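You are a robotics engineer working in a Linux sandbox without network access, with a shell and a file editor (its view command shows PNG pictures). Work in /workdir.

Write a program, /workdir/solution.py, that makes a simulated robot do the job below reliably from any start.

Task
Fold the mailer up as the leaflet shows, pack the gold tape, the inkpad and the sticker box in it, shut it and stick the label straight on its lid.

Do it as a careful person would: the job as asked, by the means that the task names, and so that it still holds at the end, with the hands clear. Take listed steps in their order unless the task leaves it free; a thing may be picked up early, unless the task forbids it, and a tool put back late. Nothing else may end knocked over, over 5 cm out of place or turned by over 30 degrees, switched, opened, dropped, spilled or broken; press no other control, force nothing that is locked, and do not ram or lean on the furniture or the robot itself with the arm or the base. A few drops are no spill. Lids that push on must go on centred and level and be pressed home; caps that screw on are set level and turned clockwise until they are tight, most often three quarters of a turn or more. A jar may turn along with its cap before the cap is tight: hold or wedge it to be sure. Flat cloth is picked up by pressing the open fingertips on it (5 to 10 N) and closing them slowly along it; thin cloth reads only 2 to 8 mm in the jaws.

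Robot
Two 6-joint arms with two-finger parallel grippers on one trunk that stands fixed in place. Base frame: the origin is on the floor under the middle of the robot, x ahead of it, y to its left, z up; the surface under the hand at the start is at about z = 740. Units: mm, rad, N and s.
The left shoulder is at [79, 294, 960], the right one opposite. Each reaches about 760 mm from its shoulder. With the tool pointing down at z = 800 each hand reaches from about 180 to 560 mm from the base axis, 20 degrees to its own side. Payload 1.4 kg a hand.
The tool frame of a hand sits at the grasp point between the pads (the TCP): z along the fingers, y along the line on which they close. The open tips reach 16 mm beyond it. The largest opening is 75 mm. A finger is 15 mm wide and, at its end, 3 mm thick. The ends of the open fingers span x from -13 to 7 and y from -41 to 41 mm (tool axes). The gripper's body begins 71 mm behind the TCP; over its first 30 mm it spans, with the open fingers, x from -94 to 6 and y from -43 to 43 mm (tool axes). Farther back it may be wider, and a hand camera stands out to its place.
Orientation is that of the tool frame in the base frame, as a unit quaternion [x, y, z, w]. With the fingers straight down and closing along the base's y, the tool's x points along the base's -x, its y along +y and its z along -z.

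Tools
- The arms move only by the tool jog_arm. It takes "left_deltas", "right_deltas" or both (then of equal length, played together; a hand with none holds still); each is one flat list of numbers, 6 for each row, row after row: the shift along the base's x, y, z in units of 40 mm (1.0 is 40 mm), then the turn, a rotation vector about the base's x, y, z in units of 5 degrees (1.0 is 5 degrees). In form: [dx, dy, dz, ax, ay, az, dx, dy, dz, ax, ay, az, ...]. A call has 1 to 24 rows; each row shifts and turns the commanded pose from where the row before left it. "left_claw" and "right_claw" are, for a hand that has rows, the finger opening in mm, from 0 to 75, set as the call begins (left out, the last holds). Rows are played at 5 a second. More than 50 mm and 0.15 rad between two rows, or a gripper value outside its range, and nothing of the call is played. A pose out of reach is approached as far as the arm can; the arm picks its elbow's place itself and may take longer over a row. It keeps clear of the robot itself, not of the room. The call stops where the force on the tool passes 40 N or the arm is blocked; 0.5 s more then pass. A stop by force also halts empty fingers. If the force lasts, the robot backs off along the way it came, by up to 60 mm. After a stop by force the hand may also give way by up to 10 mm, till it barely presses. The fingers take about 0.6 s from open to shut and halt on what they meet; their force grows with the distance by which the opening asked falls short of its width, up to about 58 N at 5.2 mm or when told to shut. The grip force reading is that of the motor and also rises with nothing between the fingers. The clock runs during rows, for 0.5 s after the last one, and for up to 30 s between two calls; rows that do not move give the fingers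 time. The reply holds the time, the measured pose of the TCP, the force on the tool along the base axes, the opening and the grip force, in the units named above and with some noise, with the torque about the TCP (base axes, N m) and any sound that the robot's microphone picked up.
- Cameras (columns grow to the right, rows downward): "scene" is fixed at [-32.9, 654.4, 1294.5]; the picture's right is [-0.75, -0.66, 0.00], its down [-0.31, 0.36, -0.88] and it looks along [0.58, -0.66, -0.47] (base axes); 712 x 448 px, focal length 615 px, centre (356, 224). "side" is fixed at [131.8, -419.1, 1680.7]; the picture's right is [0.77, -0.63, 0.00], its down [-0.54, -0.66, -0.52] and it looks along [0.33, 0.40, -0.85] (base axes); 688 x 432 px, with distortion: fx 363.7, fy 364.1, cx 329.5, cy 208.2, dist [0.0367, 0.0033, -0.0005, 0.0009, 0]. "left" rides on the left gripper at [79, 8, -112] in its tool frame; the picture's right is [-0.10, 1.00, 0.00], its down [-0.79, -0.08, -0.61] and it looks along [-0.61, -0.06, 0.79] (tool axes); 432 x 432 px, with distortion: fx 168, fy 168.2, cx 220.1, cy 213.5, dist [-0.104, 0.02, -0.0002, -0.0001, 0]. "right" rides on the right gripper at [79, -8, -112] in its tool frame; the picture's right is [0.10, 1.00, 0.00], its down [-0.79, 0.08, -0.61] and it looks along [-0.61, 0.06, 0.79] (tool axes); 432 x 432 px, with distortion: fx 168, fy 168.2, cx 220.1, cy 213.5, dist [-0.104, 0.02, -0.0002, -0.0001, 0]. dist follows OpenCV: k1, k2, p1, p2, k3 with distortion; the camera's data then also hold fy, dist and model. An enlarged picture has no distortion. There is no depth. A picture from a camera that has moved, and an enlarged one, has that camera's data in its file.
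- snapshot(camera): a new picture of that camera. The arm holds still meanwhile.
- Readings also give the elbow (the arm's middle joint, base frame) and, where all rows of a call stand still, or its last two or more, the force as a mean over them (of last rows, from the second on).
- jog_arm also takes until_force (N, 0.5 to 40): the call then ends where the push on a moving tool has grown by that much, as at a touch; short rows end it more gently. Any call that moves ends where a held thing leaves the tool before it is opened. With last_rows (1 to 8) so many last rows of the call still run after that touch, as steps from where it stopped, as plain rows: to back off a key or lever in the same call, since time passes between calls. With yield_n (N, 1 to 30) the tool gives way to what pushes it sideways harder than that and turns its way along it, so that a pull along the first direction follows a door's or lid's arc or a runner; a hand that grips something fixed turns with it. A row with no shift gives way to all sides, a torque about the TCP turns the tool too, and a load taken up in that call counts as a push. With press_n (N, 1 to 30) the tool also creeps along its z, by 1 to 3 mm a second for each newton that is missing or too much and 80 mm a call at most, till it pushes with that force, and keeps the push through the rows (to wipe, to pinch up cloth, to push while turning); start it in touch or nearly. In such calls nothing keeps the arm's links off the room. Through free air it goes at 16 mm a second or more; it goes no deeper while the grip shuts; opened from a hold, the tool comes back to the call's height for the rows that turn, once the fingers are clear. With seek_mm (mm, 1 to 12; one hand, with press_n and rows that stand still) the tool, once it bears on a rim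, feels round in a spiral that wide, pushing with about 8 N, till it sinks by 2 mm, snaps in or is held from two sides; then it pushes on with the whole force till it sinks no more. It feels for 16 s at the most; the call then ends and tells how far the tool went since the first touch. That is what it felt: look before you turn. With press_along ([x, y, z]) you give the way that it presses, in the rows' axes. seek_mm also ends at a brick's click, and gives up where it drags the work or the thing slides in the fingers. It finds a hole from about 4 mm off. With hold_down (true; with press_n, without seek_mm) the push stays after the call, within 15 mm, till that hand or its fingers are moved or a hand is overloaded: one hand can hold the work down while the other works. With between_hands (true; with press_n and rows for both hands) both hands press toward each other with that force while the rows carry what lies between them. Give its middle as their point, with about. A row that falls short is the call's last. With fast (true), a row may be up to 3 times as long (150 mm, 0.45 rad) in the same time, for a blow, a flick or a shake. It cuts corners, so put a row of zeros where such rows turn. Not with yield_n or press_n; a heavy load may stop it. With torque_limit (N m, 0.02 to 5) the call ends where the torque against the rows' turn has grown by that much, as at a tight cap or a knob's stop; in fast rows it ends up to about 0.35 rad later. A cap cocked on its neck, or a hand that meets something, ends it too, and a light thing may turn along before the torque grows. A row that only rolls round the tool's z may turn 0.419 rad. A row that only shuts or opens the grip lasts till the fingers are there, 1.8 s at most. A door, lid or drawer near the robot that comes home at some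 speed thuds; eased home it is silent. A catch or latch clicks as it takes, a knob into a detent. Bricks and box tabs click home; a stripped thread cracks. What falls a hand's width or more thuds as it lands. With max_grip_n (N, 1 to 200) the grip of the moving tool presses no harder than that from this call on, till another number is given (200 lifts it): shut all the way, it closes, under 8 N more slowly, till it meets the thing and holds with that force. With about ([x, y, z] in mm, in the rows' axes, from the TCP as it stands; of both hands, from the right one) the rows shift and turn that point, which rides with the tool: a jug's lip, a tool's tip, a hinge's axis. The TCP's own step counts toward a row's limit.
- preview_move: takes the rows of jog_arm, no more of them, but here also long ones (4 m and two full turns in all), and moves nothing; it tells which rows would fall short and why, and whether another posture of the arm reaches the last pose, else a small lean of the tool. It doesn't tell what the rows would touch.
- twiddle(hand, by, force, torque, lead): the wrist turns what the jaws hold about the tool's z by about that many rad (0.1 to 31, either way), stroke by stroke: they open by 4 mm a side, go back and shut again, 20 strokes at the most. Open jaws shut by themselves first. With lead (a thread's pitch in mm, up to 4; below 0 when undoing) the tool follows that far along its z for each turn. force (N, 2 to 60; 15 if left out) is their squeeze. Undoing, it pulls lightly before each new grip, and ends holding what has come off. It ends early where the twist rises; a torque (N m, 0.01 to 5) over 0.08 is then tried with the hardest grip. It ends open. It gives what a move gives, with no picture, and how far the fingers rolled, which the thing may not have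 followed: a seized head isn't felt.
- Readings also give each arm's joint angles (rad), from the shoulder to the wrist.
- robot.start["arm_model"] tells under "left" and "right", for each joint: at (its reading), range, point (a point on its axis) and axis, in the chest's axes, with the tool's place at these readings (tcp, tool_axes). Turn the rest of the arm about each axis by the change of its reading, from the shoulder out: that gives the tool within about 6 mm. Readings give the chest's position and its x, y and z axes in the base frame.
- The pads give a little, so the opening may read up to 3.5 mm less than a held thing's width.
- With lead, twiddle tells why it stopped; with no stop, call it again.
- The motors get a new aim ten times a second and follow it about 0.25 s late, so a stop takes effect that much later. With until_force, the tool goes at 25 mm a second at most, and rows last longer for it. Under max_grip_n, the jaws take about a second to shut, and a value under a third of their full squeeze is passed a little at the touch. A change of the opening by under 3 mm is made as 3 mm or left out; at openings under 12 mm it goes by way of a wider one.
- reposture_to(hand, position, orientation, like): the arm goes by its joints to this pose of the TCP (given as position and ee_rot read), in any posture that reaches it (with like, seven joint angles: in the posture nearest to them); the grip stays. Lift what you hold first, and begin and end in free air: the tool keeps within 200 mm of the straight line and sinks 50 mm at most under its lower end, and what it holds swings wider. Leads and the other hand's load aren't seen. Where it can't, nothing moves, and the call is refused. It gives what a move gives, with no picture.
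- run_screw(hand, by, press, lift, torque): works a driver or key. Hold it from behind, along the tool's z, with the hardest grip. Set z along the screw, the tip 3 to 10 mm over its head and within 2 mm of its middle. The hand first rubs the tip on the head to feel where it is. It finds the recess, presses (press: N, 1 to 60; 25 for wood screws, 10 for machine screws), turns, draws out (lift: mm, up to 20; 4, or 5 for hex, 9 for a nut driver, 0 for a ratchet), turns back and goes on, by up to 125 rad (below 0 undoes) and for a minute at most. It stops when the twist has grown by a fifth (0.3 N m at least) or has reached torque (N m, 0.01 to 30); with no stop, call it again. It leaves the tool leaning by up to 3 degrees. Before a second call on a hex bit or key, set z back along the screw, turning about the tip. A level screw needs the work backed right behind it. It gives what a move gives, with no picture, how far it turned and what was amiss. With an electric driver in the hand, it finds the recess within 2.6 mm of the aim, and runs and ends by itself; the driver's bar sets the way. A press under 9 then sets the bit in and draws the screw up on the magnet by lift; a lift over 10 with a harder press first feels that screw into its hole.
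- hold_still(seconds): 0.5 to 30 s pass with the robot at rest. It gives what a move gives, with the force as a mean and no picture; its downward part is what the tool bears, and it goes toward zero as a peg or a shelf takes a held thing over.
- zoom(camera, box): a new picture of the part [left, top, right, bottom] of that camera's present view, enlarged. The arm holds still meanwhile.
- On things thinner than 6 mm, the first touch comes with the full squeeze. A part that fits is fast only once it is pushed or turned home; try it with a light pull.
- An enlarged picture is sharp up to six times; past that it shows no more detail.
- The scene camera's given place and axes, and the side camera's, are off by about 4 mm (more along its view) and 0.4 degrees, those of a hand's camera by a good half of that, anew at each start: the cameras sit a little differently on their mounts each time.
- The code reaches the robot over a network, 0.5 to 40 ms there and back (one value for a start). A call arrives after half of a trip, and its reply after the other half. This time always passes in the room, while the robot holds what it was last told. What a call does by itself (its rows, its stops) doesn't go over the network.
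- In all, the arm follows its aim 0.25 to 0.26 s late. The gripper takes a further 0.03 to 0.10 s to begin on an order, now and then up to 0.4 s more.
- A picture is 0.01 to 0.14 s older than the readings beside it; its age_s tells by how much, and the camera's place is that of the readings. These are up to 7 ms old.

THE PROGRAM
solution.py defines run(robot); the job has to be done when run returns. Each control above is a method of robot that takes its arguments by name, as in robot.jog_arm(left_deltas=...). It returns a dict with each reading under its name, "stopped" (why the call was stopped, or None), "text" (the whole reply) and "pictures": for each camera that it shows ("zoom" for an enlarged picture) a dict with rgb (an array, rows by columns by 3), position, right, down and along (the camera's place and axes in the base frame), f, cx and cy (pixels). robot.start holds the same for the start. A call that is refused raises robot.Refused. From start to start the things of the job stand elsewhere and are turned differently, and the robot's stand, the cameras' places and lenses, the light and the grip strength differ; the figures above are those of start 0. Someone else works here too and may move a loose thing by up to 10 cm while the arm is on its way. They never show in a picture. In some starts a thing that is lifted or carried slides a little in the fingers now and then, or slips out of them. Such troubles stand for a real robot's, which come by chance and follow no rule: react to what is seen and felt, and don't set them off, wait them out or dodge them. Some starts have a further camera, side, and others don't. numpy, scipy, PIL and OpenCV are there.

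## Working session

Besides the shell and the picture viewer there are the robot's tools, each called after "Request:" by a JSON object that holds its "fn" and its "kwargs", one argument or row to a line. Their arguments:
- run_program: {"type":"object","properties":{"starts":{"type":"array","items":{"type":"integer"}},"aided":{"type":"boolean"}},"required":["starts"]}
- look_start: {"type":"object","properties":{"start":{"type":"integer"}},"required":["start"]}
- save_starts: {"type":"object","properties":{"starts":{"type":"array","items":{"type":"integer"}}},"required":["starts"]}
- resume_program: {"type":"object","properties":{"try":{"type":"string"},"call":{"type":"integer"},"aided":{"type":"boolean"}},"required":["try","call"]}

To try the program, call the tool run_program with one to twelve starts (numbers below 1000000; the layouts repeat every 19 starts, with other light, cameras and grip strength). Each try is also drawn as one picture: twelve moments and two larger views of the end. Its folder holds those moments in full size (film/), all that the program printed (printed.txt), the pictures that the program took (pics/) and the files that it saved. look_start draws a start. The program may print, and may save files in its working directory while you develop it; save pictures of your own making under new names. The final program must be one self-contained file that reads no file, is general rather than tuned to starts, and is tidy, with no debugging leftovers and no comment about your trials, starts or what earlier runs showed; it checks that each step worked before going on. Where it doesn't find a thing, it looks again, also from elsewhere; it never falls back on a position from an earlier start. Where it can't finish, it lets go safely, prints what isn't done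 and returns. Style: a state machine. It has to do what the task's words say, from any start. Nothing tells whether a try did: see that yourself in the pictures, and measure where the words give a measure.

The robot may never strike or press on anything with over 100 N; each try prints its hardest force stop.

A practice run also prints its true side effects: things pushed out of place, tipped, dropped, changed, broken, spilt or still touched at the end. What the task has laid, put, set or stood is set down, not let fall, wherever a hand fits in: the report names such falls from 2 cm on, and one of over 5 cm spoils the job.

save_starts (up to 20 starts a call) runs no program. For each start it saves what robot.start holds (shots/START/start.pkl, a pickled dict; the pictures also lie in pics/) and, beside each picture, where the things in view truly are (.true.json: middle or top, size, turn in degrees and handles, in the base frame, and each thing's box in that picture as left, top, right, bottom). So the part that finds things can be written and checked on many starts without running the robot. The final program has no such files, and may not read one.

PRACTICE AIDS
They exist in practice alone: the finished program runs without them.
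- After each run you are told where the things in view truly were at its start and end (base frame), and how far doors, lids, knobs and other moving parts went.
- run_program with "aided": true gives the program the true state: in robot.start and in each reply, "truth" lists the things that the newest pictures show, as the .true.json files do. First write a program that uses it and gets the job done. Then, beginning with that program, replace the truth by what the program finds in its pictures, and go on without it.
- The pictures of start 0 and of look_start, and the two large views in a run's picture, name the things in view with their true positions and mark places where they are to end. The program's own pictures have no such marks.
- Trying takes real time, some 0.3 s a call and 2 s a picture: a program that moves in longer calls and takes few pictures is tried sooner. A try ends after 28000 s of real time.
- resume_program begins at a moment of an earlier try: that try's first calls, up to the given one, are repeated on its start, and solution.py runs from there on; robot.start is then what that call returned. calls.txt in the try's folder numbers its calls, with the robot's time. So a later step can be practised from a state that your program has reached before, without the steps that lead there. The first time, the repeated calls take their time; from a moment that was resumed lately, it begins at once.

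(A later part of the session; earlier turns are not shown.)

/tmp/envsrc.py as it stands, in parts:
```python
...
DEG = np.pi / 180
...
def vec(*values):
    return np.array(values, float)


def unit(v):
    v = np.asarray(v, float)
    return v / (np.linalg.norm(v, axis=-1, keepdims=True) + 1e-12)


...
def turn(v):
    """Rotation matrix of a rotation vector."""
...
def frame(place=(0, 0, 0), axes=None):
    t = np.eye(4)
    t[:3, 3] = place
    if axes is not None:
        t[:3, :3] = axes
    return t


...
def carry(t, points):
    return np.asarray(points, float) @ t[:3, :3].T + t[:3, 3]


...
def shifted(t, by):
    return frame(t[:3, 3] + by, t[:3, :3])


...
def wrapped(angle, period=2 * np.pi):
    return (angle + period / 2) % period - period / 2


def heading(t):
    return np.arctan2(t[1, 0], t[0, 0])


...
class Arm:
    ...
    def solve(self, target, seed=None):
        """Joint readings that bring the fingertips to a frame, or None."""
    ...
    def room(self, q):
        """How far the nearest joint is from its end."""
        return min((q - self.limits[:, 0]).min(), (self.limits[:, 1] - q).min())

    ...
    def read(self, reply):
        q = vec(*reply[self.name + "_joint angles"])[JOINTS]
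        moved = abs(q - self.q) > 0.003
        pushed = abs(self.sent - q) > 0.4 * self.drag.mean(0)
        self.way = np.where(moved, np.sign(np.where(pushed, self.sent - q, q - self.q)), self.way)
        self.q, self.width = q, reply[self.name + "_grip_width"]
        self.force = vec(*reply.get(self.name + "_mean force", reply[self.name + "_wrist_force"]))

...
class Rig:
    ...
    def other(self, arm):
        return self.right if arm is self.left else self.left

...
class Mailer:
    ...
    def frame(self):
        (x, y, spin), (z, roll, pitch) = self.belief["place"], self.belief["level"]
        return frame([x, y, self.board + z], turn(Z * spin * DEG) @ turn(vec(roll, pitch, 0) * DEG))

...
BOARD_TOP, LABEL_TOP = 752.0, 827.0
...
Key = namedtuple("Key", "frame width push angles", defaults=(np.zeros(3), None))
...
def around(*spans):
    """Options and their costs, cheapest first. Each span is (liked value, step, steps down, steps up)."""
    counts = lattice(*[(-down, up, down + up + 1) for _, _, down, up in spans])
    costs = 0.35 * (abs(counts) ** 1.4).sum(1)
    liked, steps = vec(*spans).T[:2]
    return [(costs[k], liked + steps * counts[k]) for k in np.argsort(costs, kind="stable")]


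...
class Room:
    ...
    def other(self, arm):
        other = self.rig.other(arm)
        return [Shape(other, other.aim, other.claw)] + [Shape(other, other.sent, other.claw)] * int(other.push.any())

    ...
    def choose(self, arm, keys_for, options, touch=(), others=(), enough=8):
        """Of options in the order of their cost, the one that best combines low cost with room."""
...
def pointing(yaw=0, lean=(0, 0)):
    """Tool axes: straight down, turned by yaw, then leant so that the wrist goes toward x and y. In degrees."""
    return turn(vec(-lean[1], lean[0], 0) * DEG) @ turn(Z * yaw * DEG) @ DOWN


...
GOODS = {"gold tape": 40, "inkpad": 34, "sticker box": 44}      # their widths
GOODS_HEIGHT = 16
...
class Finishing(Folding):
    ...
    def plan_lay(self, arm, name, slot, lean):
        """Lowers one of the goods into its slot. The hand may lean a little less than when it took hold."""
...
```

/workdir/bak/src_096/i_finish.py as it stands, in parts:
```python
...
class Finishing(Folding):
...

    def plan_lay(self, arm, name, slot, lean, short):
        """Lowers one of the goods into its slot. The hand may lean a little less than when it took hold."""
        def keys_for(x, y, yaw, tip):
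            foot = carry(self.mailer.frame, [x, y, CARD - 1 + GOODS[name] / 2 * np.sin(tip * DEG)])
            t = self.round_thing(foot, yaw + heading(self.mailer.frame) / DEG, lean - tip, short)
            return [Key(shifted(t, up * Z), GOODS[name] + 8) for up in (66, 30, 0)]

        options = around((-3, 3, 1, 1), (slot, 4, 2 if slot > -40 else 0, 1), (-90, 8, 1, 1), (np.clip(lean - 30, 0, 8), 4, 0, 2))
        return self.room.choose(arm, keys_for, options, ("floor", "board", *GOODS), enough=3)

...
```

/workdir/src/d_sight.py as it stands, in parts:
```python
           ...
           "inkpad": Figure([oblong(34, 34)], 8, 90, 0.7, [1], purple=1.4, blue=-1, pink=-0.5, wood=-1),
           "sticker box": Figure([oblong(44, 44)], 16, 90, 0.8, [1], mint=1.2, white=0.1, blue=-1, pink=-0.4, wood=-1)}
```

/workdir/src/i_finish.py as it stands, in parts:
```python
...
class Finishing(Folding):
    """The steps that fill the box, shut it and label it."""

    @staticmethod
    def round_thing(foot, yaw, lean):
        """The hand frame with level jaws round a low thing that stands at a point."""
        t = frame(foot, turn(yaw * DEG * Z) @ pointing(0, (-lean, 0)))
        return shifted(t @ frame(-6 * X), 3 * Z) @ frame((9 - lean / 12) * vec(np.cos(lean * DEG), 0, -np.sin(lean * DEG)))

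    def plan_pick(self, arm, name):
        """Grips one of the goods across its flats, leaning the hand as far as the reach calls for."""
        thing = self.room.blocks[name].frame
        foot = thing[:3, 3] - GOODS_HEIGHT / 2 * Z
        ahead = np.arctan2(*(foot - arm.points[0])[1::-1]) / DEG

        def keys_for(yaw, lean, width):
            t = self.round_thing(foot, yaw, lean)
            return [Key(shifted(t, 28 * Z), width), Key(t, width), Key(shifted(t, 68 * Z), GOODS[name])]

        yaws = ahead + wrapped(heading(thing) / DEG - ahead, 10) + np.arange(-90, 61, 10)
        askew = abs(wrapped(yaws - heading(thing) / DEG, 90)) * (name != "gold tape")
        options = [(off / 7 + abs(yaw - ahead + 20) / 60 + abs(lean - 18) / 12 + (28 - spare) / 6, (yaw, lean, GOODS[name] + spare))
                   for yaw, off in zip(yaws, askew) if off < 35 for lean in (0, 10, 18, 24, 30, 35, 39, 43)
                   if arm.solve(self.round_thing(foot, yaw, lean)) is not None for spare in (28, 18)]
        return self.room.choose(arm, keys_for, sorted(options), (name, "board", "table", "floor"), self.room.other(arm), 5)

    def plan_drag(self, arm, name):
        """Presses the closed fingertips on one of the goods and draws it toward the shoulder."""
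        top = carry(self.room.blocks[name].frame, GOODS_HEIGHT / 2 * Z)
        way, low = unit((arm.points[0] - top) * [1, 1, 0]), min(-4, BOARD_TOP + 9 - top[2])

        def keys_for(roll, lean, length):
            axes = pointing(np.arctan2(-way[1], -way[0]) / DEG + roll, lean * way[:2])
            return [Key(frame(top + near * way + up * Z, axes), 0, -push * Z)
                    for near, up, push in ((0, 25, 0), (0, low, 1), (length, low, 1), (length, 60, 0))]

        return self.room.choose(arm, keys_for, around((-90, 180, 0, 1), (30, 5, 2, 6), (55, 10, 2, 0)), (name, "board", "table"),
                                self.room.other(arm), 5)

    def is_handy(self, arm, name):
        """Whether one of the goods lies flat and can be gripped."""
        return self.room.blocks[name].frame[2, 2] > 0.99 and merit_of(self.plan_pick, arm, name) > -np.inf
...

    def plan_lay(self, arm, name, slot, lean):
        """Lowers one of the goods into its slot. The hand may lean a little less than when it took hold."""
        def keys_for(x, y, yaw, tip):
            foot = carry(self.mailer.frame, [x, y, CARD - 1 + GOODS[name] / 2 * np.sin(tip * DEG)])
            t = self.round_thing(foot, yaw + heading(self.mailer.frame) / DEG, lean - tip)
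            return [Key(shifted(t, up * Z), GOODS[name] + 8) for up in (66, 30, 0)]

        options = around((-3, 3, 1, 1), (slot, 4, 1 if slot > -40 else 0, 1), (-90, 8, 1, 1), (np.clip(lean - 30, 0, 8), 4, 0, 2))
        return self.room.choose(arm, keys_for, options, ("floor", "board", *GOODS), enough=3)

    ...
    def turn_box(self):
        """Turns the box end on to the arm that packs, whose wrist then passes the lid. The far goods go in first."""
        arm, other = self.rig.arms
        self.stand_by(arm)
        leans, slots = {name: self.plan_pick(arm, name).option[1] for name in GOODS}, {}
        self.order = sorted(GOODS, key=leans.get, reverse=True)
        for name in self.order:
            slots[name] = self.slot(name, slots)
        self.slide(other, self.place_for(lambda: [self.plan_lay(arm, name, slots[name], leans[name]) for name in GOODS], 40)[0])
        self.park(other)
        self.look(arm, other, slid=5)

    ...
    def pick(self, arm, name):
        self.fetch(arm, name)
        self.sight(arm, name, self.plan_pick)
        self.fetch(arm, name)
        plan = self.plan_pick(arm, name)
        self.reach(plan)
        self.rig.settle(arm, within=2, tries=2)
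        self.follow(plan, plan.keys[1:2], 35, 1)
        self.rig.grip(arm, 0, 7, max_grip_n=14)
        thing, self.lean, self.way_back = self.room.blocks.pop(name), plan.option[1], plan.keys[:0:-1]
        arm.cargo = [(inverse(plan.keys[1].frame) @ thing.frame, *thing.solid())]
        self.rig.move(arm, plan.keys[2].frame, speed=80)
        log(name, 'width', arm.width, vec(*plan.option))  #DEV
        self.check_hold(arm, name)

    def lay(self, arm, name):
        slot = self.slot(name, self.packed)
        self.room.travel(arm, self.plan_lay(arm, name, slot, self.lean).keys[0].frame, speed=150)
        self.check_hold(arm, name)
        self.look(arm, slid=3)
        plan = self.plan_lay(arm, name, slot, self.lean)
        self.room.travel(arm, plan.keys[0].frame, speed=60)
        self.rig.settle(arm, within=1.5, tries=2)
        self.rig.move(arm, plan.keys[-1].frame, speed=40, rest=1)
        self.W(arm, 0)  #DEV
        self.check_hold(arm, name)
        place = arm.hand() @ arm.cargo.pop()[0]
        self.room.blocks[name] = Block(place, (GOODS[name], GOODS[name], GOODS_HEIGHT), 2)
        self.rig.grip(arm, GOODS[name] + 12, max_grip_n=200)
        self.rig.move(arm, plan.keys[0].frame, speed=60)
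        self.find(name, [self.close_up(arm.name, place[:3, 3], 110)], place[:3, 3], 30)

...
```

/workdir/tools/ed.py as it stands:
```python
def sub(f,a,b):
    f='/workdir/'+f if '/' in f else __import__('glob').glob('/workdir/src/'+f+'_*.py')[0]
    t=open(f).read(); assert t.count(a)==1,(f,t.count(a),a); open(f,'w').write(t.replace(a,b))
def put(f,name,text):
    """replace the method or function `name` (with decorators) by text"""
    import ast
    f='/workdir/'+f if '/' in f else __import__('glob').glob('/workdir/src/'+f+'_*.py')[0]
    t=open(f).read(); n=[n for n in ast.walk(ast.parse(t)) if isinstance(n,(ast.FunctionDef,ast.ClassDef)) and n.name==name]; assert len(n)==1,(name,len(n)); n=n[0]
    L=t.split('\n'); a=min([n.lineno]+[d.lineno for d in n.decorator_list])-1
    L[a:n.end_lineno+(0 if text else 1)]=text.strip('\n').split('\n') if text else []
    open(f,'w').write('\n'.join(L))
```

```bash
cd /workdir; cat src/e_room.py src/g_bench.py
```

```text
# ---------------------------------------------------------------- room to move in

def lattice(*spans):
    """All points of a grid, each axis given as (from, to, count)."""
    return np.stack(np.meshgrid(*[np.linspace(*span) for span in spans]), -1).reshape(-1, len(spans))


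def skin(corners, pitch):
    """Points all over a solid that is made of stacked rectangles."""
    points = []
    for a, b in zip(corners.reshape(-1, 4, 3), corners.reshape(-1, 4, 3)[1:]):
        for level in np.linspace(a, b, int(abs(b - a).max() / pitch) + 2):
            for i, j in ((0, 1), (1, 3), (3, 2), (2, 0)):
                points += list(np.linspace(level[i], level[j], int(abs(level[j] - level[i]).max() / pitch) + 1, False))
    return vec(*points)


def cloud_of(name):
    low, high = PANELS[name].outline.min(0), PANELS[name].outline.max(0)
    grid = lattice(*[(a, b, int((b - a) / 8) + 2) for a, b in zip(low, high)], (CARD / 2, CARD / 2, 1))
    corners = np.c_[PANELS[name].outline, np.full(len(PANELS[name].outline), CARD / 2)]
    return np.vstack([RIMS[name][0], corners, grid[PANELS[name].covers(grid)]])


SKINS = [skin(corners, pitch) for (_, corners), pitch in zip(BODY + 2 * FINGER, [22] * 4 + [7, 12, 18] * 2)]
CLOUDS = {name: cloud_of(name) for name in PANELS}
BALL_RADII = vec(72, 72, 62, 51, 42, 42, 42, 38, 38, 38)        # from the elbow along the forearm and the wrist motor
FINGERTIPS = (4, 5, 7, 8, 10)
Key = namedtuple("Key", "frame width push angles", defaults=(np.zeros(3), None))
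Plan = namedtuple("Plan", "arm keys shapes merit option")


@lru_cache(64)
def card_cloud(base, angles):
    frames = panel_frames(np.frombuffer(base).reshape(4, 4), dict(angles))
    return {name: carry(frames[name], CLOUDS[name]) for name in PANELS}


def around(*spans):
    """Options and their costs, cheapest first. Each span is (liked value, step, steps down, steps up)."""
    counts = lattice(*[(-down, up, down + up + 1) for _, _, down, up in spans])
    costs = 0.35 * (abs(counts) ** 1.4).sum(1)
    liked, steps = vec(*spans).T[:2]
    return [(costs[k], liked + steps * counts[k]) for k in np.argsort(costs, kind="stable")]


def merit_of(plan_for, *arguments):
    """How good a plan would be."""
    try:
        return plan_for(*arguments).merit
    except Trouble:
        return -np.inf


class Shape:
    """The space that an arm takes up in one posture: truly, or as the robot reckons it when it keeps clear of itself."""

    def __init__(self, arm, q, width, truly=True):
        t, axes, joints = arm.linkage(q + arm.error(q, 0)) if truly else arm.chain(q)
        self.posture, self.hand = (arm, q.copy(), width), t if truly else t @ frame(TIP * Z)
        self.solids = arm.solids(self.hand, width)
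        self.skin = np.vstack([carry(t, points) for (t, _, _), points in zip(self.solids, SKINS)])
        self.stem = self.skin[carry(inverse(self.hand), self.skin)[:, 2] < -20]
        for t, planes, corners in arm.cargo * truly:
            self.solids.append((self.hand @ t, planes, corners))
            self.skin = np.vstack([self.skin, carry(self.hand @ t, skin(corners, 15))])
        wrist = carry(self.hand, [-44, 0, -188])
        elbow = joints[2] + 45 * cross(unit(joints[3] - joints[2]), axes[2])
        self.balls = np.vstack([np.linspace(elbow, joints[3], 7), wrist + np.outer([0, 35, 66], arm.side * axes[4])])

    @cached_property
    def reckoned(self):
        return Shape(*self.posture, False)

    def distance(self, points, skip=()):
        """About how far the nearest of some points is from the arm; below zero inside it."""
        least = (np.linalg.norm(points[::4, None] - self.balls, axis=2) - BALL_RADII).min()
        local = carry(inverse(self.hand), points)
        points = points[(abs(local - [10, 0, -105]) < [150, 110, 155]).all(1)]
        for k, (t, planes, _) in enumerate(self.solids):
            if k not in skip and len(points):
                planes = planes @ inverse(t)
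                least = min(least, (planes[:, :3] @ points.T + planes[:, 3:]).max(0).min())
        return min(least, 45)

    def clearance(self, other):
        links = (np.linalg.norm(self.balls[:, None] - other.balls, axis=2) - BALL_RADII[:, None] - BALL_RADII).min() - 3
        return min(self.distance(other.skin), other.distance(self.skin), links)

    def apart(self, other):
        """The room to spare toward the other arm."""
        room = self.clearance(other) - 9
        return room if room > 33 else min(room, self.reckoned.clearance(other.reckoned) - 13)


class Block:
    """A box that the arms keep away from."""

    def __init__(self, place, size, margin):
        self.frame, self.half, self.margin = place, vec(*size) / 2, margin

    def solid(self):
        x, y, z = self.half
        return hull((-z, -x, x, -y, y), (z, -x, x, -y, y))

    def distances(self, points):
        beyond = abs(carry(inverse(self.frame), points)) - self.half
        return np.linalg.norm(np.maximum(beyond, 0), axis=-1) + np.minimum(beyond.max(-1), 0)


class Room:
    """Tells how much room a posture leaves, and finds clear ways."""

    def __init__(self, rig, mailer):
        self.rig, self.mailer, self.random = rig, mailer, np.random.default_rng(0)
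        self.hasty, self.wary = False, 0                        # only few options are tried; more room is sought
        self.blocks = {"trunk": Block(frame([-60, 0, 435]), (400, 1000, 870), 16)}
        for arm in rig.arms:
            self.blocks[arm.name + " shoulder"] = Block(frame(arm.points[0]), (90, 90, 120), 10)

    def card(self, angles=None):
        """Points all over each panel, with some creases at other angles than now."""
        angles = {**self.mailer.angles(), **(angles or {})}
        return card_cloud(self.mailer.frame.tobytes(), tuple(angles.items()))

    def gaps(self, shape, card, touch=(), others=()):
        """The room to spare toward each thing. The fingers may meet the things named in touch."""
        gaps = {}
        for name, block in self.blocks.items():
            points = shape.skin if name not in touch else shape.balls if name == "label" else shape.stem
            gaps[name] = min(block.distances(points).min(), block.distances(shape.balls[2:]).min() - 40) - block.margin
        if gaps["trunk"] < 60:
            gaps["trunk"] = min(gaps["trunk"], self.blocks["trunk"].distances(shape.reckoned.skin).min() - 27)
        spared = [points for name, points in card.items() if name not in touch]
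        touched = [points for name, points in card.items() if name in touch]
        if spared:
            gaps["card"] = shape.distance(np.vstack(spared))
        if touched:
            gaps["work"] = shape.distance(np.vstack(touched), FINGERTIPS)
        if others:
            gaps["other arm"] = min(map(shape.apart, others))
        return gaps

    def other(self, arm):
        other = self.rig.other(arm)
        return [Shape(other, other.aim, other.claw)] + [Shape(other, other.sent, other.claw)] * int(other.push.any())

    def spare(self, arm, keys, touch=(), others=(), floor=-np.inf):
        """The least room along some key poses, and the arm's shapes there. Gives up below a floor."""
        q, least, shapes = None, np.inf, []
        number = -1  #DEV
        for key in keys:
            number += 1  #DEV
            q = arm.solve(key.frame, q)
            if q is None:
                self.tight = "reach", number  #DEV
                return -np.inf, []
            shapes.append(Shape(arm, q, key.width))
            pushed = q + arm.strain(q, key.push)
            gaps = self.gaps(shapes[-1], self.card(key.angles), touch, others)
            gaps["joints"] = 100 * (min(arm.room(q), arm.room(pushed) + 0.06) - 0.1)
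            if np.linalg.norm(key.push) > 2:
                shapes.append(Shape(arm, pushed, key.width))
                gaps["aim"] = min(map(shapes[-1].apart, others), default=np.inf)
            if min(gaps.values()) < least: self.tight = min(gaps, key=gaps.get), number  #DEV
            least = min(least, *gaps.values())
            if least <= floor:
                break
        return least, shapes

    def choose(self, arm, keys_for, options, touch=(), others=(), enough=8):
        """Of options in the order of their cost, the one that best combines low cost with room."""
        best, choice, enough = -16, None, enough + self.wary
        for cost, option in options[:7 + 2 * self.wary if self.hasty else 200]:
            if enough - cost <= best:
                break
            keys = keys_for(*option)
            room, shapes = self.spare(arm, keys, touch, others, best + cost)
            if min(room, enough) - cost > best and room > -6:
                best, choice = min(room, enough) - cost, Plan(arm, keys, shapes, room - cost, option)
                said = option, room, self.tight  #DEV
        if choice is None:
            if self.hasty: raise Trouble("hasty")  #DEV
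            r = [(float(np.round(self.spare(arm, keys_for(*o), touch, others)[0])), self.tight, vec(*o).round().tolist()) for _, o in options[:40]]; log("no plan", keys_for.__qualname__.split(".")[-3], arm.name[0], r[:1], max(r, default=0))  #DEV
            raise Trouble("the %s hand has no room for this" % arm.name)
        if (DRY > 1 or said[1] < 0) and not self.hasty: log("plan", keys_for.__qualname__.split(".")[-3], arm.name[0], vec(*said[0]), "room %.0f" % said[1], *said[2])  #DEV
        return choice

    def lies_free(self):
        """The room between the card and the other things, and between its floor and the board's edge."""
        card, board = self.card(), self.blocks["board"]
        inside = (board.half - abs(carry(inverse(board.frame), card["floor"])))[:, :2].min()
        points = np.vstack(list(card.values()))
        return min(inside, *(block.distances(points).min() - block.margin for name, block in self.blocks.items()
                             if name not in ("board", "table")))

    def best_place(self, plan_works, places):
        """Of some places that the mailer can slide to, the one that best suits some pieces of work."""
        now, least, best, choice = self.mailer.belief["place"].copy(), min(self.lies_free(), 8), -np.inf, None
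        for cost, place in places:
            if 6 + self.wary - cost <= best:
                break
            try:
                self.hasty = True
                for share in (1, 0.7, 0.4):
                    with self.mailer.supposing({"place": now + share * (place - now)}):
                        if self.lies_free() < least:
                            raise Trouble("something is in the way")
                with self.mailer.supposing({"place": place}):
                    merit = min(6 + self.wary, *(work.merit for work in plan_works())) - cost
                if merit > best:
                    best, choice = merit, place
            except Trouble:
                continue
            finally:
                self.hasty = False
        log("place", choice, "%.1f" % best)  #DEV
        return now if choice is None else choice

    def way(self, arm, q, width, extra=0):
        """Postures along a clear way from the arm's last aim to another one. It may be tight only near its ends."""
        card, other = self.card(), self.other(arm)
        ends = [Shape(arm, posture, width) for posture in (arm.aim, q)]
        rooms = [self.gaps(end, card, (), other) for end in ends]

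        def clear(posture):
            shape = Shape(arm, posture, width)
            grown = [0.2 * max(gap(shape.hand, end.hand)[0] - 25, 0) - 1.5 for end in ends]
            return all(room >= min(10 + extra, rooms[0][name] + grown[0], rooms[1][name] + grown[1])
                       for name, room in self.gaps(shape, card, (), other).items())

        def passable(a, b):
            hands = [arm.chain(a + (b - a) * share)[0] for share in (0, 0.5, 1)]
            distance, angle = np.add(gap(*hands[:2]), gap(*hands[1:]))
            postures = list(np.linspace(b, a, int(distance / 14 + angle / 0.14) + 1, False))
            return all(map(clear, postures[::4] + postures[2::4] + postures[1::2]))

        if passable(arm.aim, q):
            return [arm.aim, q]
        trees = [[arm.aim]], [[q]]                              # clear ways that lead from either end
        for attempt in range(400):
            tree, wild = trees[attempt % 2], attempt >= 16
            stops = tree[self.random.integers(len(tree)) * wild]
            back, up = self.random.uniform(0, 80, 2) if wild else [12 * (attempt // 2 + 1)] * 2
            scatter, spin = self.random.uniform(-1, 1, (2, 3)) * [[100], [0.5]] * wild * self.random.uniform()
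            hand = arm.linkage(stops[-1] + arm.error(stops[-1], 0))[0]
            stop = arm.solve(shifted(hand @ frame(-back * Z, turn(spin)), up * Z + scatter), stops[-1])
            if stop is not None and passable(stops[-1], stop):
                tree.append(stops + [stop])
                facing = trees[1 - attempt % 2]
                for rest in facing[-1], min(facing, key=lambda way: np.linalg.norm(way[-1] - stop)):
                    if passable(stop, rest[-1]):
                        return (tree[-1] + rest[::-1])[::-1 if attempt % 2 else 1]
        raise Trouble("the %s hand has no clear way" % arm.name)

    def paced(self, arm, stops, width, speed):
        """Joint rows along a way. The joints trail unequally, so the rows are short where there is little room."""
        def length(a, b):
            parts = arm.levers(a) * (b - a)[:, None]
            return max(np.linalg.norm(parts.sum(0)), 1.5 * np.linalg.norm(parts[3:].sum(0)), 240 * abs(b - a).max())

        card, other = self.card(), self.other(arm)
        postures = np.vstack([np.linspace(a, b, int(length(a, b) / 15) + 1, False) for a, b in zip(stops, stops[1:])] + stops[-1:])
        rooms = [min(self.gaps(Shape(arm, posture, width), card, (), other).values()) for posture in postures]
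        times = np.cumsum([0] + [length(a, b) / np.clip(5.5 * min(rooms[k:k + 5]), 45, speed) + 1e-6
                                 for k, (a, b) in enumerate(zip(postures, postures[1:]))])
        ticks = np.linspace(0, times[-1], int(5 * times[-1]) + 2)
        return list(np.transpose([np.interp(ticks, times, joint) for joint in postures.T]))

    def travel(self, arm, target, claw=None, speed=220, extra=0):
        """Brings the fingertips through free air to a frame."""
        q, claw = arm.solve(target), arm.claw if claw is None else claw
        if q is None:
            raise Trouble("the %s hand cannot reach %s" % (arm.name, target[:3, 3].round()))
        before, *during = (min(self.gaps(Shape(arm, arm.aim, width), self.card()).values())
                           for width in np.linspace(arm.claw, claw, 4))
        at_once = min(during) >= min(before - 1, 5)
        width = claw if at_once else arm.claw
        rows = [arm.aim] * int(at_once * abs(claw - arm.claw) / 25) + self.paced(arm, self.way(arm, q, width, extra), width, speed)
        rows[-1:-1] = [q + share * (rows[-2] - q) for share in (0.4, 0.12)]
        late = 0 if at_once else len(rows) // 2
        if late:
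            self.rig.play({arm: rows[:late + 1]}, None, 0, {arm: np.zeros(3)})
        self.rig.play({arm: rows[late:]}, {arm: claw}, 1, {arm: np.zeros(3)})
        if arm.adrift:
            self.rig.anchor(arm)
        else:
            self.rig.learn_drag(arm)


# ---------------------------------------------------------------- finding things and placing the blank

GOODS = {"gold tape": 40, "inkpad": 34, "sticker box": 44}      # their widths
GOODS_HEIGHT = 16
# Goods lie on the board, tipped over its far edge or on the table beyond: the top's height, its tilt, and its range in the board's x.
RESTS = [(BOARD_TOP + 16, 0, -220, 191), (BOARD_TOP + 12.5, 26, 184, 212), (BOARD_TOP + 4, 0, 203, 300)]
SURE = 0.25                     # how well a thing's silhouette has to fit
MIDDLE, GYRATION = vec(45, 0, 0), 118           # of the flat blank
PUSH_SPOTS = [(-102.3, 28, 180), (-102.3, 76, 180), (-72, 134.7, 90), (-47, 176, 177), (-30, 197.5, 90), (30, 197.5, 90),
              (47, 176, 3), (72, 134.7, 90), (165, 121.1, 90), (187, 104, 19), (218, 74.5, 90), (247, 42, 0), (247, 8, 0)]
Shove = namedtuple("Shove", "spot inward motions")


def shoves():
    """How the blank slides, step by step, when a fingertip pushes at a spot of its edge."""
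    for x, y, facing in PUSH_SPOTS:
        for side in (1, -1):
            spot, inward = vec(x, side * y, 0), turn(side * facing * DEG * Z) @ -X
            for skew in (-18, 0, 18):
                way = turn(skew * DEG * Z) @ inward
                spin = cross(spot - MIDDLE, way) / GYRATION ** 2
                scale = 14 / np.linalg.norm(way + cross(spin, spot - MIDDLE))
                step = shifted(about(MIDDLE, scale * spin), scale * way)
                yield Shove(spot, inward, np.array([np.linalg.matrix_power(step, k) for k in range(11)]))


SHOVES = list(shoves())


class Bench(Hands):
    """Finds the things on the table and pushes the blank to where both hands can work on it."""

    def hover(self, arm, point, yaw=0, back=0, out=0):
        """Brings an open hand to about some place in free air."""
        def keys_for(*place):
            return [Key(frame(place, pointing(arm.side * yaw, (-back, arm.side * out))), 75)]

        options = around((np.clip(point[0], 300, 540), 35, 3, 1), (point[1], 35, 1, 1), (point[2], 25, 0, 2))
        self.reach(self.room.choose(arm, keys_for, options, others=self.room.other(arm), enough=12))

    def park(self, arm):
        """Takes a hand right out of the way."""
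        self.let_go(arm)
        self.hover(arm, carry(self.room.blocks["board"].frame, [-90, arm.side * 380, 200]), -55)

    def find_board(self, views):
        board, fit = FIGURES["board"].find(views, (440, 0, BOARD_TOP), 250, 0, 20)
        if fit < SURE:
            raise Trouble("the board is not in sight")
        self.room.blocks.update(board=Block(board @ frame(-6 * Z), (370, 800, 12), 3),
                                table=Block(board @ frame([150, 0, -32]), (700, 1600, 40), 3),
                                leaflet=Block(board @ frame([245, 0, -12], turn(20 * DEG * Y)) @ frame([50, 0, 150]), (100, 800, 340), 0))
        return board

    def find(self, name, views, near, reach):
        """Looks for the label or one of the goods round a point, and notes where it is. A doubtful spot gets a closer look."""
        board, place, fit = self.room.blocks["board"].frame, None, 0
        tried = []  #DEV
        for level, tipped, first, last in RESTS if name in GOODS else [(LABEL_TOP, 0, -300, 300)]:
            zone = Block(board @ frame((first + last) / 2 * X), (last - first, 1600, 400), 0)
            if zone.distances(near) < reach:
                top, merit = FIGURES[name].find(views, (*near[:2], level), reach, tilt=turn(tipped * DEG * board[:3, 1]), zone=zone)
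                merit += 0.12 * bool(tipped)                    # it then shows less of itself
                tried.append((top, merit, (inverse(board) @ top)[0, 3] - 185))  #DEV
                if merit > fit:
                    place, fit = top, merit
        self.found(name, views, near, reach, place, fit, tried)  #DEV
        if fit < (0.6 if name in GOODS else 0.8) - 0.15 * (reach < 50):
            return reach > 50 and fit > 0.35 and self.find(name, [self.close_up(views[0].camera, place[:3, 3], 80)], place[:3, 3], 50)
        if name in GOODS:
            self.room.blocks[name] = Block(place @ frame(-GOODS_HEIGHT / 2 * Z), (GOODS[name], GOODS[name], GOODS_HEIGHT), 2)
        else:
            self.room.blocks.update(label=Block(place, (56, 85, 2), 6), feeder=Block(place @ frame([58, 0, -38]), (122, 120, 75), 4))
        return True

    def seek(self, arm, names):
        """Looks over the board from one place after another till some things are found."""
        board, names = self.room.blocks["board"].frame, list(names)
        for x, y, yaw in ((-20, 260, 0), (20, 150, 35), (-30, 390, -45), (-120, 220, 0), (-40, 30, 0)):
            self.hover(arm, carry(board, [x, arm.side * y, 175]), yaw, 27)
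            near = carry(board, [20, arm.side * 200, 0])
            views = [self.close_up(arm.name, carry(board, [50, arm.side * min(y + 80, 270), 30]), 280)]
            names = [name for name in names if not self.find(name, views, near, 260)]
            if not names:
                return
        raise Trouble("the %s is not in sight" % names[0])

    def survey(self):
        """Finds everything, and calibrates the arms and their cameras on the blank's outline."""
        if self.failures["survey"]:
            for arm in self.rig.arms:
                self.hover(arm, vec(340 + 40 * self.failures["survey"], arm.side * 240, 950), -30)
        views = [self.view(camera) for camera in ("scene", "left", "right")]
        blank, fit = FIGURES["blank"].find(views, self.find_board(views)[:3, 3], 250)
        if fit < SURE:
            raise Trouble("the blank is not in sight")
        self.belief.reset("place", (*blank[:2, 3], heading(blank) / DEG), (12, 12, 3))
        middle = np.clip(carry(blank, MIDDLE), (400, -80, 0), (500, 100, 999))
        for k, (x, y, *stance) in enumerate([(-85, 120, -25, 0, 0), (-25, 110, -60, 0, 20), (-105, 120, 10, 15, 15)]):
            for arm in sorted(self.rig.arms, key=lambda arm: arm.side * (arm.goal()[1, 3] - middle[1])):
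                self.hover(arm, middle + [x, arm.side * y, 95], *stance)
                if k == 0:
                    self.view(arm.name, [95, 110, 345, 300]).find_fingers()
            views = [self.close_up("scene", middle, 290), self.view("left"), self.view("right")]
            self.before(views)  #DEV
            fit = self.mailer.match(views)
            self.report(views, fit)  #DEV
        if fit < 0.4:
            raise Trouble("the blank is not where it was seen")
        self.seek(self.left, GOODS)
        self.seek(self.right, ["label"])
        self.find_board([self.view(camera) for camera in ("scene", "left", "right")])

    def plan_shove(self, arm, shove):
        """A closed hand, pressed lightly on the board, pushes the blank along by its edge."""
        base = self.mailer.frame
        track = [carry(base @ motion, shove.spot - 2.2 * shove.inward) for motion in shove.motions]
        first, inward = track[0] - 10 * base[:3, :3] @ shove.inward, (base @ shove.motions[len(track) // 2])[:3, :3] @ shove.inward
        steps = [(first + 14 * Z, 0 * Z), (first - Z, 0 * Z), (first - Z, -3 * Z)]
        steps += [(b - Z, 2 * unit(b - a) - 3 * Z) for a, b in zip([first] + track, track)]
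        steps += [(track[-1] - 3 * inward, 0 * Z), (track[-1] - 6 * inward + 35 * Z, 0 * Z)]

        def keys_for(yaw, lean):
            axes = pointing(yaw, lean * unit((arm.points[0] - first)[:2]))
            return [Key(frame(point, axes) @ frame(np.clip(60 * axes[2, 0], -6, 6) * X), 0, push) for point, push in steps]

        across, ahead = (np.arctan2(*way[1::-1]) / DEG for way in (inward, first - arm.points[0]))
        options = [(abs(off) / 30 + abs(wrapped(across + half + off - ahead, 360)) / 90 + abs(lean) / 12, (across + half + off, lean))
                   for half in (-90, 90) for off in (0, -20, 20) for lean in (-16, -8, 0, 8, 15, 22, 28)]
        return self.room.choose(arm, keys_for, sorted(options), ("board", *PANELS), enough=6)

    def first_shove(self, goal, barred):
        """The first of a few pushes that bring the blank to a goal without running it into things."""
        board, rim = self.room.blocks["board"], np.vstack([points[cut][::7] for points, _, cut in RIMS.values()])
        grid = lattice((0, 1000, 201), (-700, 700, 281), (BOARD_TOP, BOARD_TOP, 1)).reshape(281, 201, 3)
        charts = {name: self.room.blocks[name].distances(grid) for name in ("feeder", "leaflet", *GOODS)}
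        firm, loose = np.minimum(charts["feeder"], charts["leaflet"]), np.min([charts[name] for name in GOODS], 0)
        inside = (board.half - abs(carry(inverse(board.frame), grid)))[..., :2].min(-1)
        stretch = np.min([abs(np.linalg.norm((grid - arm.points[0])[..., :2], axis=-1) - 410) for arm in self.rig.arms], 0)
        rim_cost = 0
        for name, chart in charts.items():
            block = self.room.blocks[name]
            may_slide = name in GOODS and carry(inverse(board.frame), block.frame[:3, 3])[0] < 135
            berth = min(8 if may_slide else 14, block.distances(carry(goal, rim)).min() - 3)
            rim_cost = rim_cost + (0.7 if may_slide else 3) * np.maximum(berth - chart, 0)
        tip_cost = 1e4 * ((inside < 6) | (firm < 55) | (loose < 18) | (stretch > 185) | (grid[..., 0] < 200)) + np.maximum(stretch - 110, 0) / 8

        def at(chart, frames, points):
            cells = np.clip(((frames[..., :2, :3] @ points[..., None])[..., 0] + frames[..., :2, 3] + [0, 700]) / 5 + 0.5, 0, [200, 280])
            return chart[cells[..., 1].astype(int), cells[..., 0].astype(int)]

        motions = np.array([shove.motions for shove in SHOVES])
        tips = np.array([[shove.spot - (2 if k else 12) * shove.inward for k in range(11)] for shove in SHOVES])
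        frames, costs, firsts, best = self.mailer.frame[None], np.zeros(1), None, (np.inf, None)
        for _ in range(7):
            after = frames[:, None, None] @ motions
            steps = 10 + at(rim_cost, after[..., None, :, :], rim).max(-1) + at(tip_cost, after, tips) + 1e4 * (at(inside, after, MIDDLE) < 90)
            if firsts is None:
                steps[:, barred] = 1e4
            total = costs[:, None, None] + 70 + np.cumsum(steps, -1)
            total[..., 0] = np.inf
            rest = inverse(goal) @ after
            miss = np.linalg.norm(rest[..., :3, :3] @ MIDDLE + rest[..., :3, 3] - MIDDLE, axis=-1) + 170 * abs(
                np.arctan2(rest[..., 1, 0], rest[..., 0, 0]))
            keep = np.unravel_index(np.argsort(total + 2.6 * miss, None)[:70], miss.shape)
            frames, costs, firsts = after[keep], total[keep], np.transpose(keep[1:]) if firsts is None else firsts[keep[0]]
            best = min(best, *zip(costs + 8 * miss[keep], map(tuple, firsts)))
        log('shove plan %.0f' % best[0], SHOVES[best[1][0]].spot, best[1][1])  #DEV
        return best[1]

    def shove(self, goal):
        """Pushes the blank one stroke toward a goal."""
        barred, plans = list(self.fruitless), []
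        while not any(plan.merit > -1 for plan in plans):
            if len(barred) > 12:
                raise Trouble("the blank cannot be pushed into place")
            number, steps = self.first_shove(goal, barred)
            shove, plans = SHOVES[number]._replace(motions=SHOVES[number].motions[:steps + 1]), []
            barred.append(number)
            for arm in self.rig.arms:
                with suppress(Trouble):
                    plans.append(self.plan_shove(arm, shove))
        arm = max(plans, key=lambda plan: plan.merit).arm
        other = self.rig.other(arm)
        self.fruitless.append(number)
        self.park(other)
        plan = self.approach(lambda: self.plan_shove(arm, shove), other)
        self.rig.settle(arm, within=2.5, tries=2)
        self.follow(plan, plan.keys[1:2], 25)
        low = self.touch_down(plan, plan.keys[2])
        self.follow(plan, [key._replace(frame=shifted(key.frame, -low * Z)) for key in plan.keys[3:-2]], 45, 1)
        self.follow(plan, plan.keys[-2:], 45)
        before, after = self.mailer.frame, self.mailer.frame @ shove.motions[-1]
        self.belief.reset("place", (*after[:2, 3], heading(after) / DEG), 2)
        log('expect', self.belief['place'])  #DEV
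        self.look(arm, other, slid=4 + 2 * steps)
        if np.linalg.norm(carry(self.mailer.frame, shove.spot) - carry(before, shove.spot)) > 6:
            self.fruitless.clear()
```

```bash
cd /workdir; cp -r src bak/src_098; cat > /tmp/p.py <<'EOF'
exec(open('/workdir/tools/ed.py').read())
put('i','round_thing','''
    @staticmethod
    def round_thing(foot, yaw, lean, short):
        """The hand frame with level jaws round a low thing that stands at a point, at or short of its middle."""
        t = frame(foot, turn(yaw * DEG * Z) @ pointing(0, (-lean, 0)))
        return shifted(t @ frame(-6 * X), 3 * Z) @ frame((9 - lean / 12 + short) * vec(np.cos(lean * DEG), 0, -np.sin(lean * DEG)))
''')
put('i','plan_pick','''
    def plan_pick(self, arm, name):
        """Grips one of the goods across its flats, leaning the hand as far as the reach calls for."""
        thing = self.room.blocks[name].frame
        on_table = thing[2, 3] < BOARD_TOP
        foot = thing[:3, 3] - (GOODS_HEIGHT / 2 - 3 * on_table) * Z
        ahead = np.arctan2(*(foot - arm.points[0])[1::-1]) / DEG

        def keys_for(yaw, lean, short, width):
            t = self.round_thing(foot, yaw, lean, short)
            return [Key(shifted(t, 28 * Z), width), Key(t, width), Key(shifted(t, 68 * Z), GOODS[name])]

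        square = name != "gold tape"
        yaws = ahead + wrapped(heading(thing) / DEG - ahead, 10) + np.arange(-90, 61, 10)
        askew = abs(wrapped(yaws - heading(thing) / DEG, 90)) * square
        stances = [(lean, 0) for lean in (0, 10, 18, 24, 30, 35, 39, 43)] + [(43, 2 + 3 * square), (43, 4 + 7 * square)] * int(on_table)
        options = [(off / 7 + abs(yaw - ahead + 20) / 60 + abs(lean - 18) / 12 + short / 2 + (28 - spare) / 6,
                    (yaw, lean, short, GOODS[name] + spare))
                   for yaw, off in zip(yaws, askew) if off < 35 for lean, short in stances
                   if arm.solve(self.round_thing(foot, yaw, lean, short)) is not None for spare in (28, 18)]
        return self.room.choose(arm, keys_for, sorted(options), (name, "board", "table", "floor"), self.room.other(arm), 5)
''')
put('i','plan_drag','''
    def plan_drag(self, arm, name):
        """Sets the closed fingertips on one of the goods, or in the tape's hole, and draws it toward the shoulder."""
        thing = self.room.blocks[name].frame
        top, low = carry(thing, GOODS_HEIGHT / 2 * Z), 8 * np.linalg.norm(thing[:2, 2]) - 4
        way, force = unit((arm.points[0] - top) * [1, 1, 0]), int(name != "gold tape")

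        def keys_for(roll, lean, length):
            axes = pointing(np.arctan2(-way[1], -way[0]) / DEG + roll, lean * way[:2])
            return [Key(frame(top + near * way + up * Z, axes), 0, -push * Z)
                    for near, up, push in ((0, 25, 0), (0, low, force), (length, low, force), (length, 60, 0))]

        return self.room.choose(arm, keys_for, around((-90, 180, 0, 1), (30, 5, 2, 6), (55, 10, 2, 0)), (name, "board", "table"),
                                self.room.other(arm), 5)
''')
sub('i','def plan_lay(self, arm, name, slot, lean):','def plan_lay(self, arm, name, slot, lean, short):')
sub('i','lean - tip)\n','lean - tip, short)\n')
sub('i','''leans, slots = {name: self.plan_pick(arm, name).option[1] for name in GOODS}, {}
        self.order = sorted(GOODS, key=leans.get, reverse=True)''','''stances, slots = {name: self.plan_pick(arm, name).option[1:3] for name in GOODS}, {}
        self.order = sorted(GOODS, key=stances.get, reverse=True)''')
sub('i','slots[name], leans[name])','slots[name], *stances[name])')
sub('i','thing, self.lean, self.way_back = self.room.blocks.pop(name), plan.option[1], plan.keys[:0:-1]','thing, self.stance, self.way_back = self.room.blocks.pop(name), plan.option[1:3], plan.keys[:0:-1]')
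sub('i','self.plan_lay(arm, name, slot, self.lean).keys[0]','self.plan_lay(arm, name, slot, *self.stance).keys[0]')
sub('i','plan = self.plan_lay(arm, name, slot, self.lean)','plan = self.plan_lay(arm, name, slot, *self.stance)')
sub('d','mint=1.2, white=0.1, blue=-1, pink=-0.4, wood=-1)','mint=1.2, white=0.1, blue=-1, pink=-0.4, wood=-1, purple=-1)')
EOF
python /tmp/p.py; grep -n "self.lean\|self.stance\|way_back" src/*.py exp/common.py | cut -c1-170; grep -n "fetch goods" -A40 runs/097*/log.txt | cut -c1-200 | head -60
```

```text
src/b_arm.py:44:        self.lean = np.zeros(6)                                 # which way each command leads
src/b_arm.py:146:        self.aim, self.push, self.lean = self.q.copy(), np.zeros(3), np.zeros(6)
src/f_skill.py:26:        self.holder = self.lean = self.corner = None            # how the front wall, one of the goods and the label are held
src/f_skill.py:27:        self.way_back = []                                      # keys that put back what is carried
src/i_finish.py:143:        thing, self.stance, self.way_back = self.room.blocks.pop(name), plan.option[1:3], plan.keys[:0:-1]
src/i_finish.py:151:        self.room.travel(arm, self.plan_lay(arm, name, slot, *self.stance).keys[0].frame, speed=150)
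src/i_finish.py:154:        plan = self.plan_lay(arm, name, slot, *self.stance)
src/i_finish.py:416:        self.corner, self.way_back = plan.option[:2], plan.keys[:2:-1]
src/j_main.py:63:                    self.room.travel(arm, self.way_back[0].frame)
src/j_main.py:64:                    self.rig.move(arm, *(key.frame for key in self.way_back), speed=40)
```

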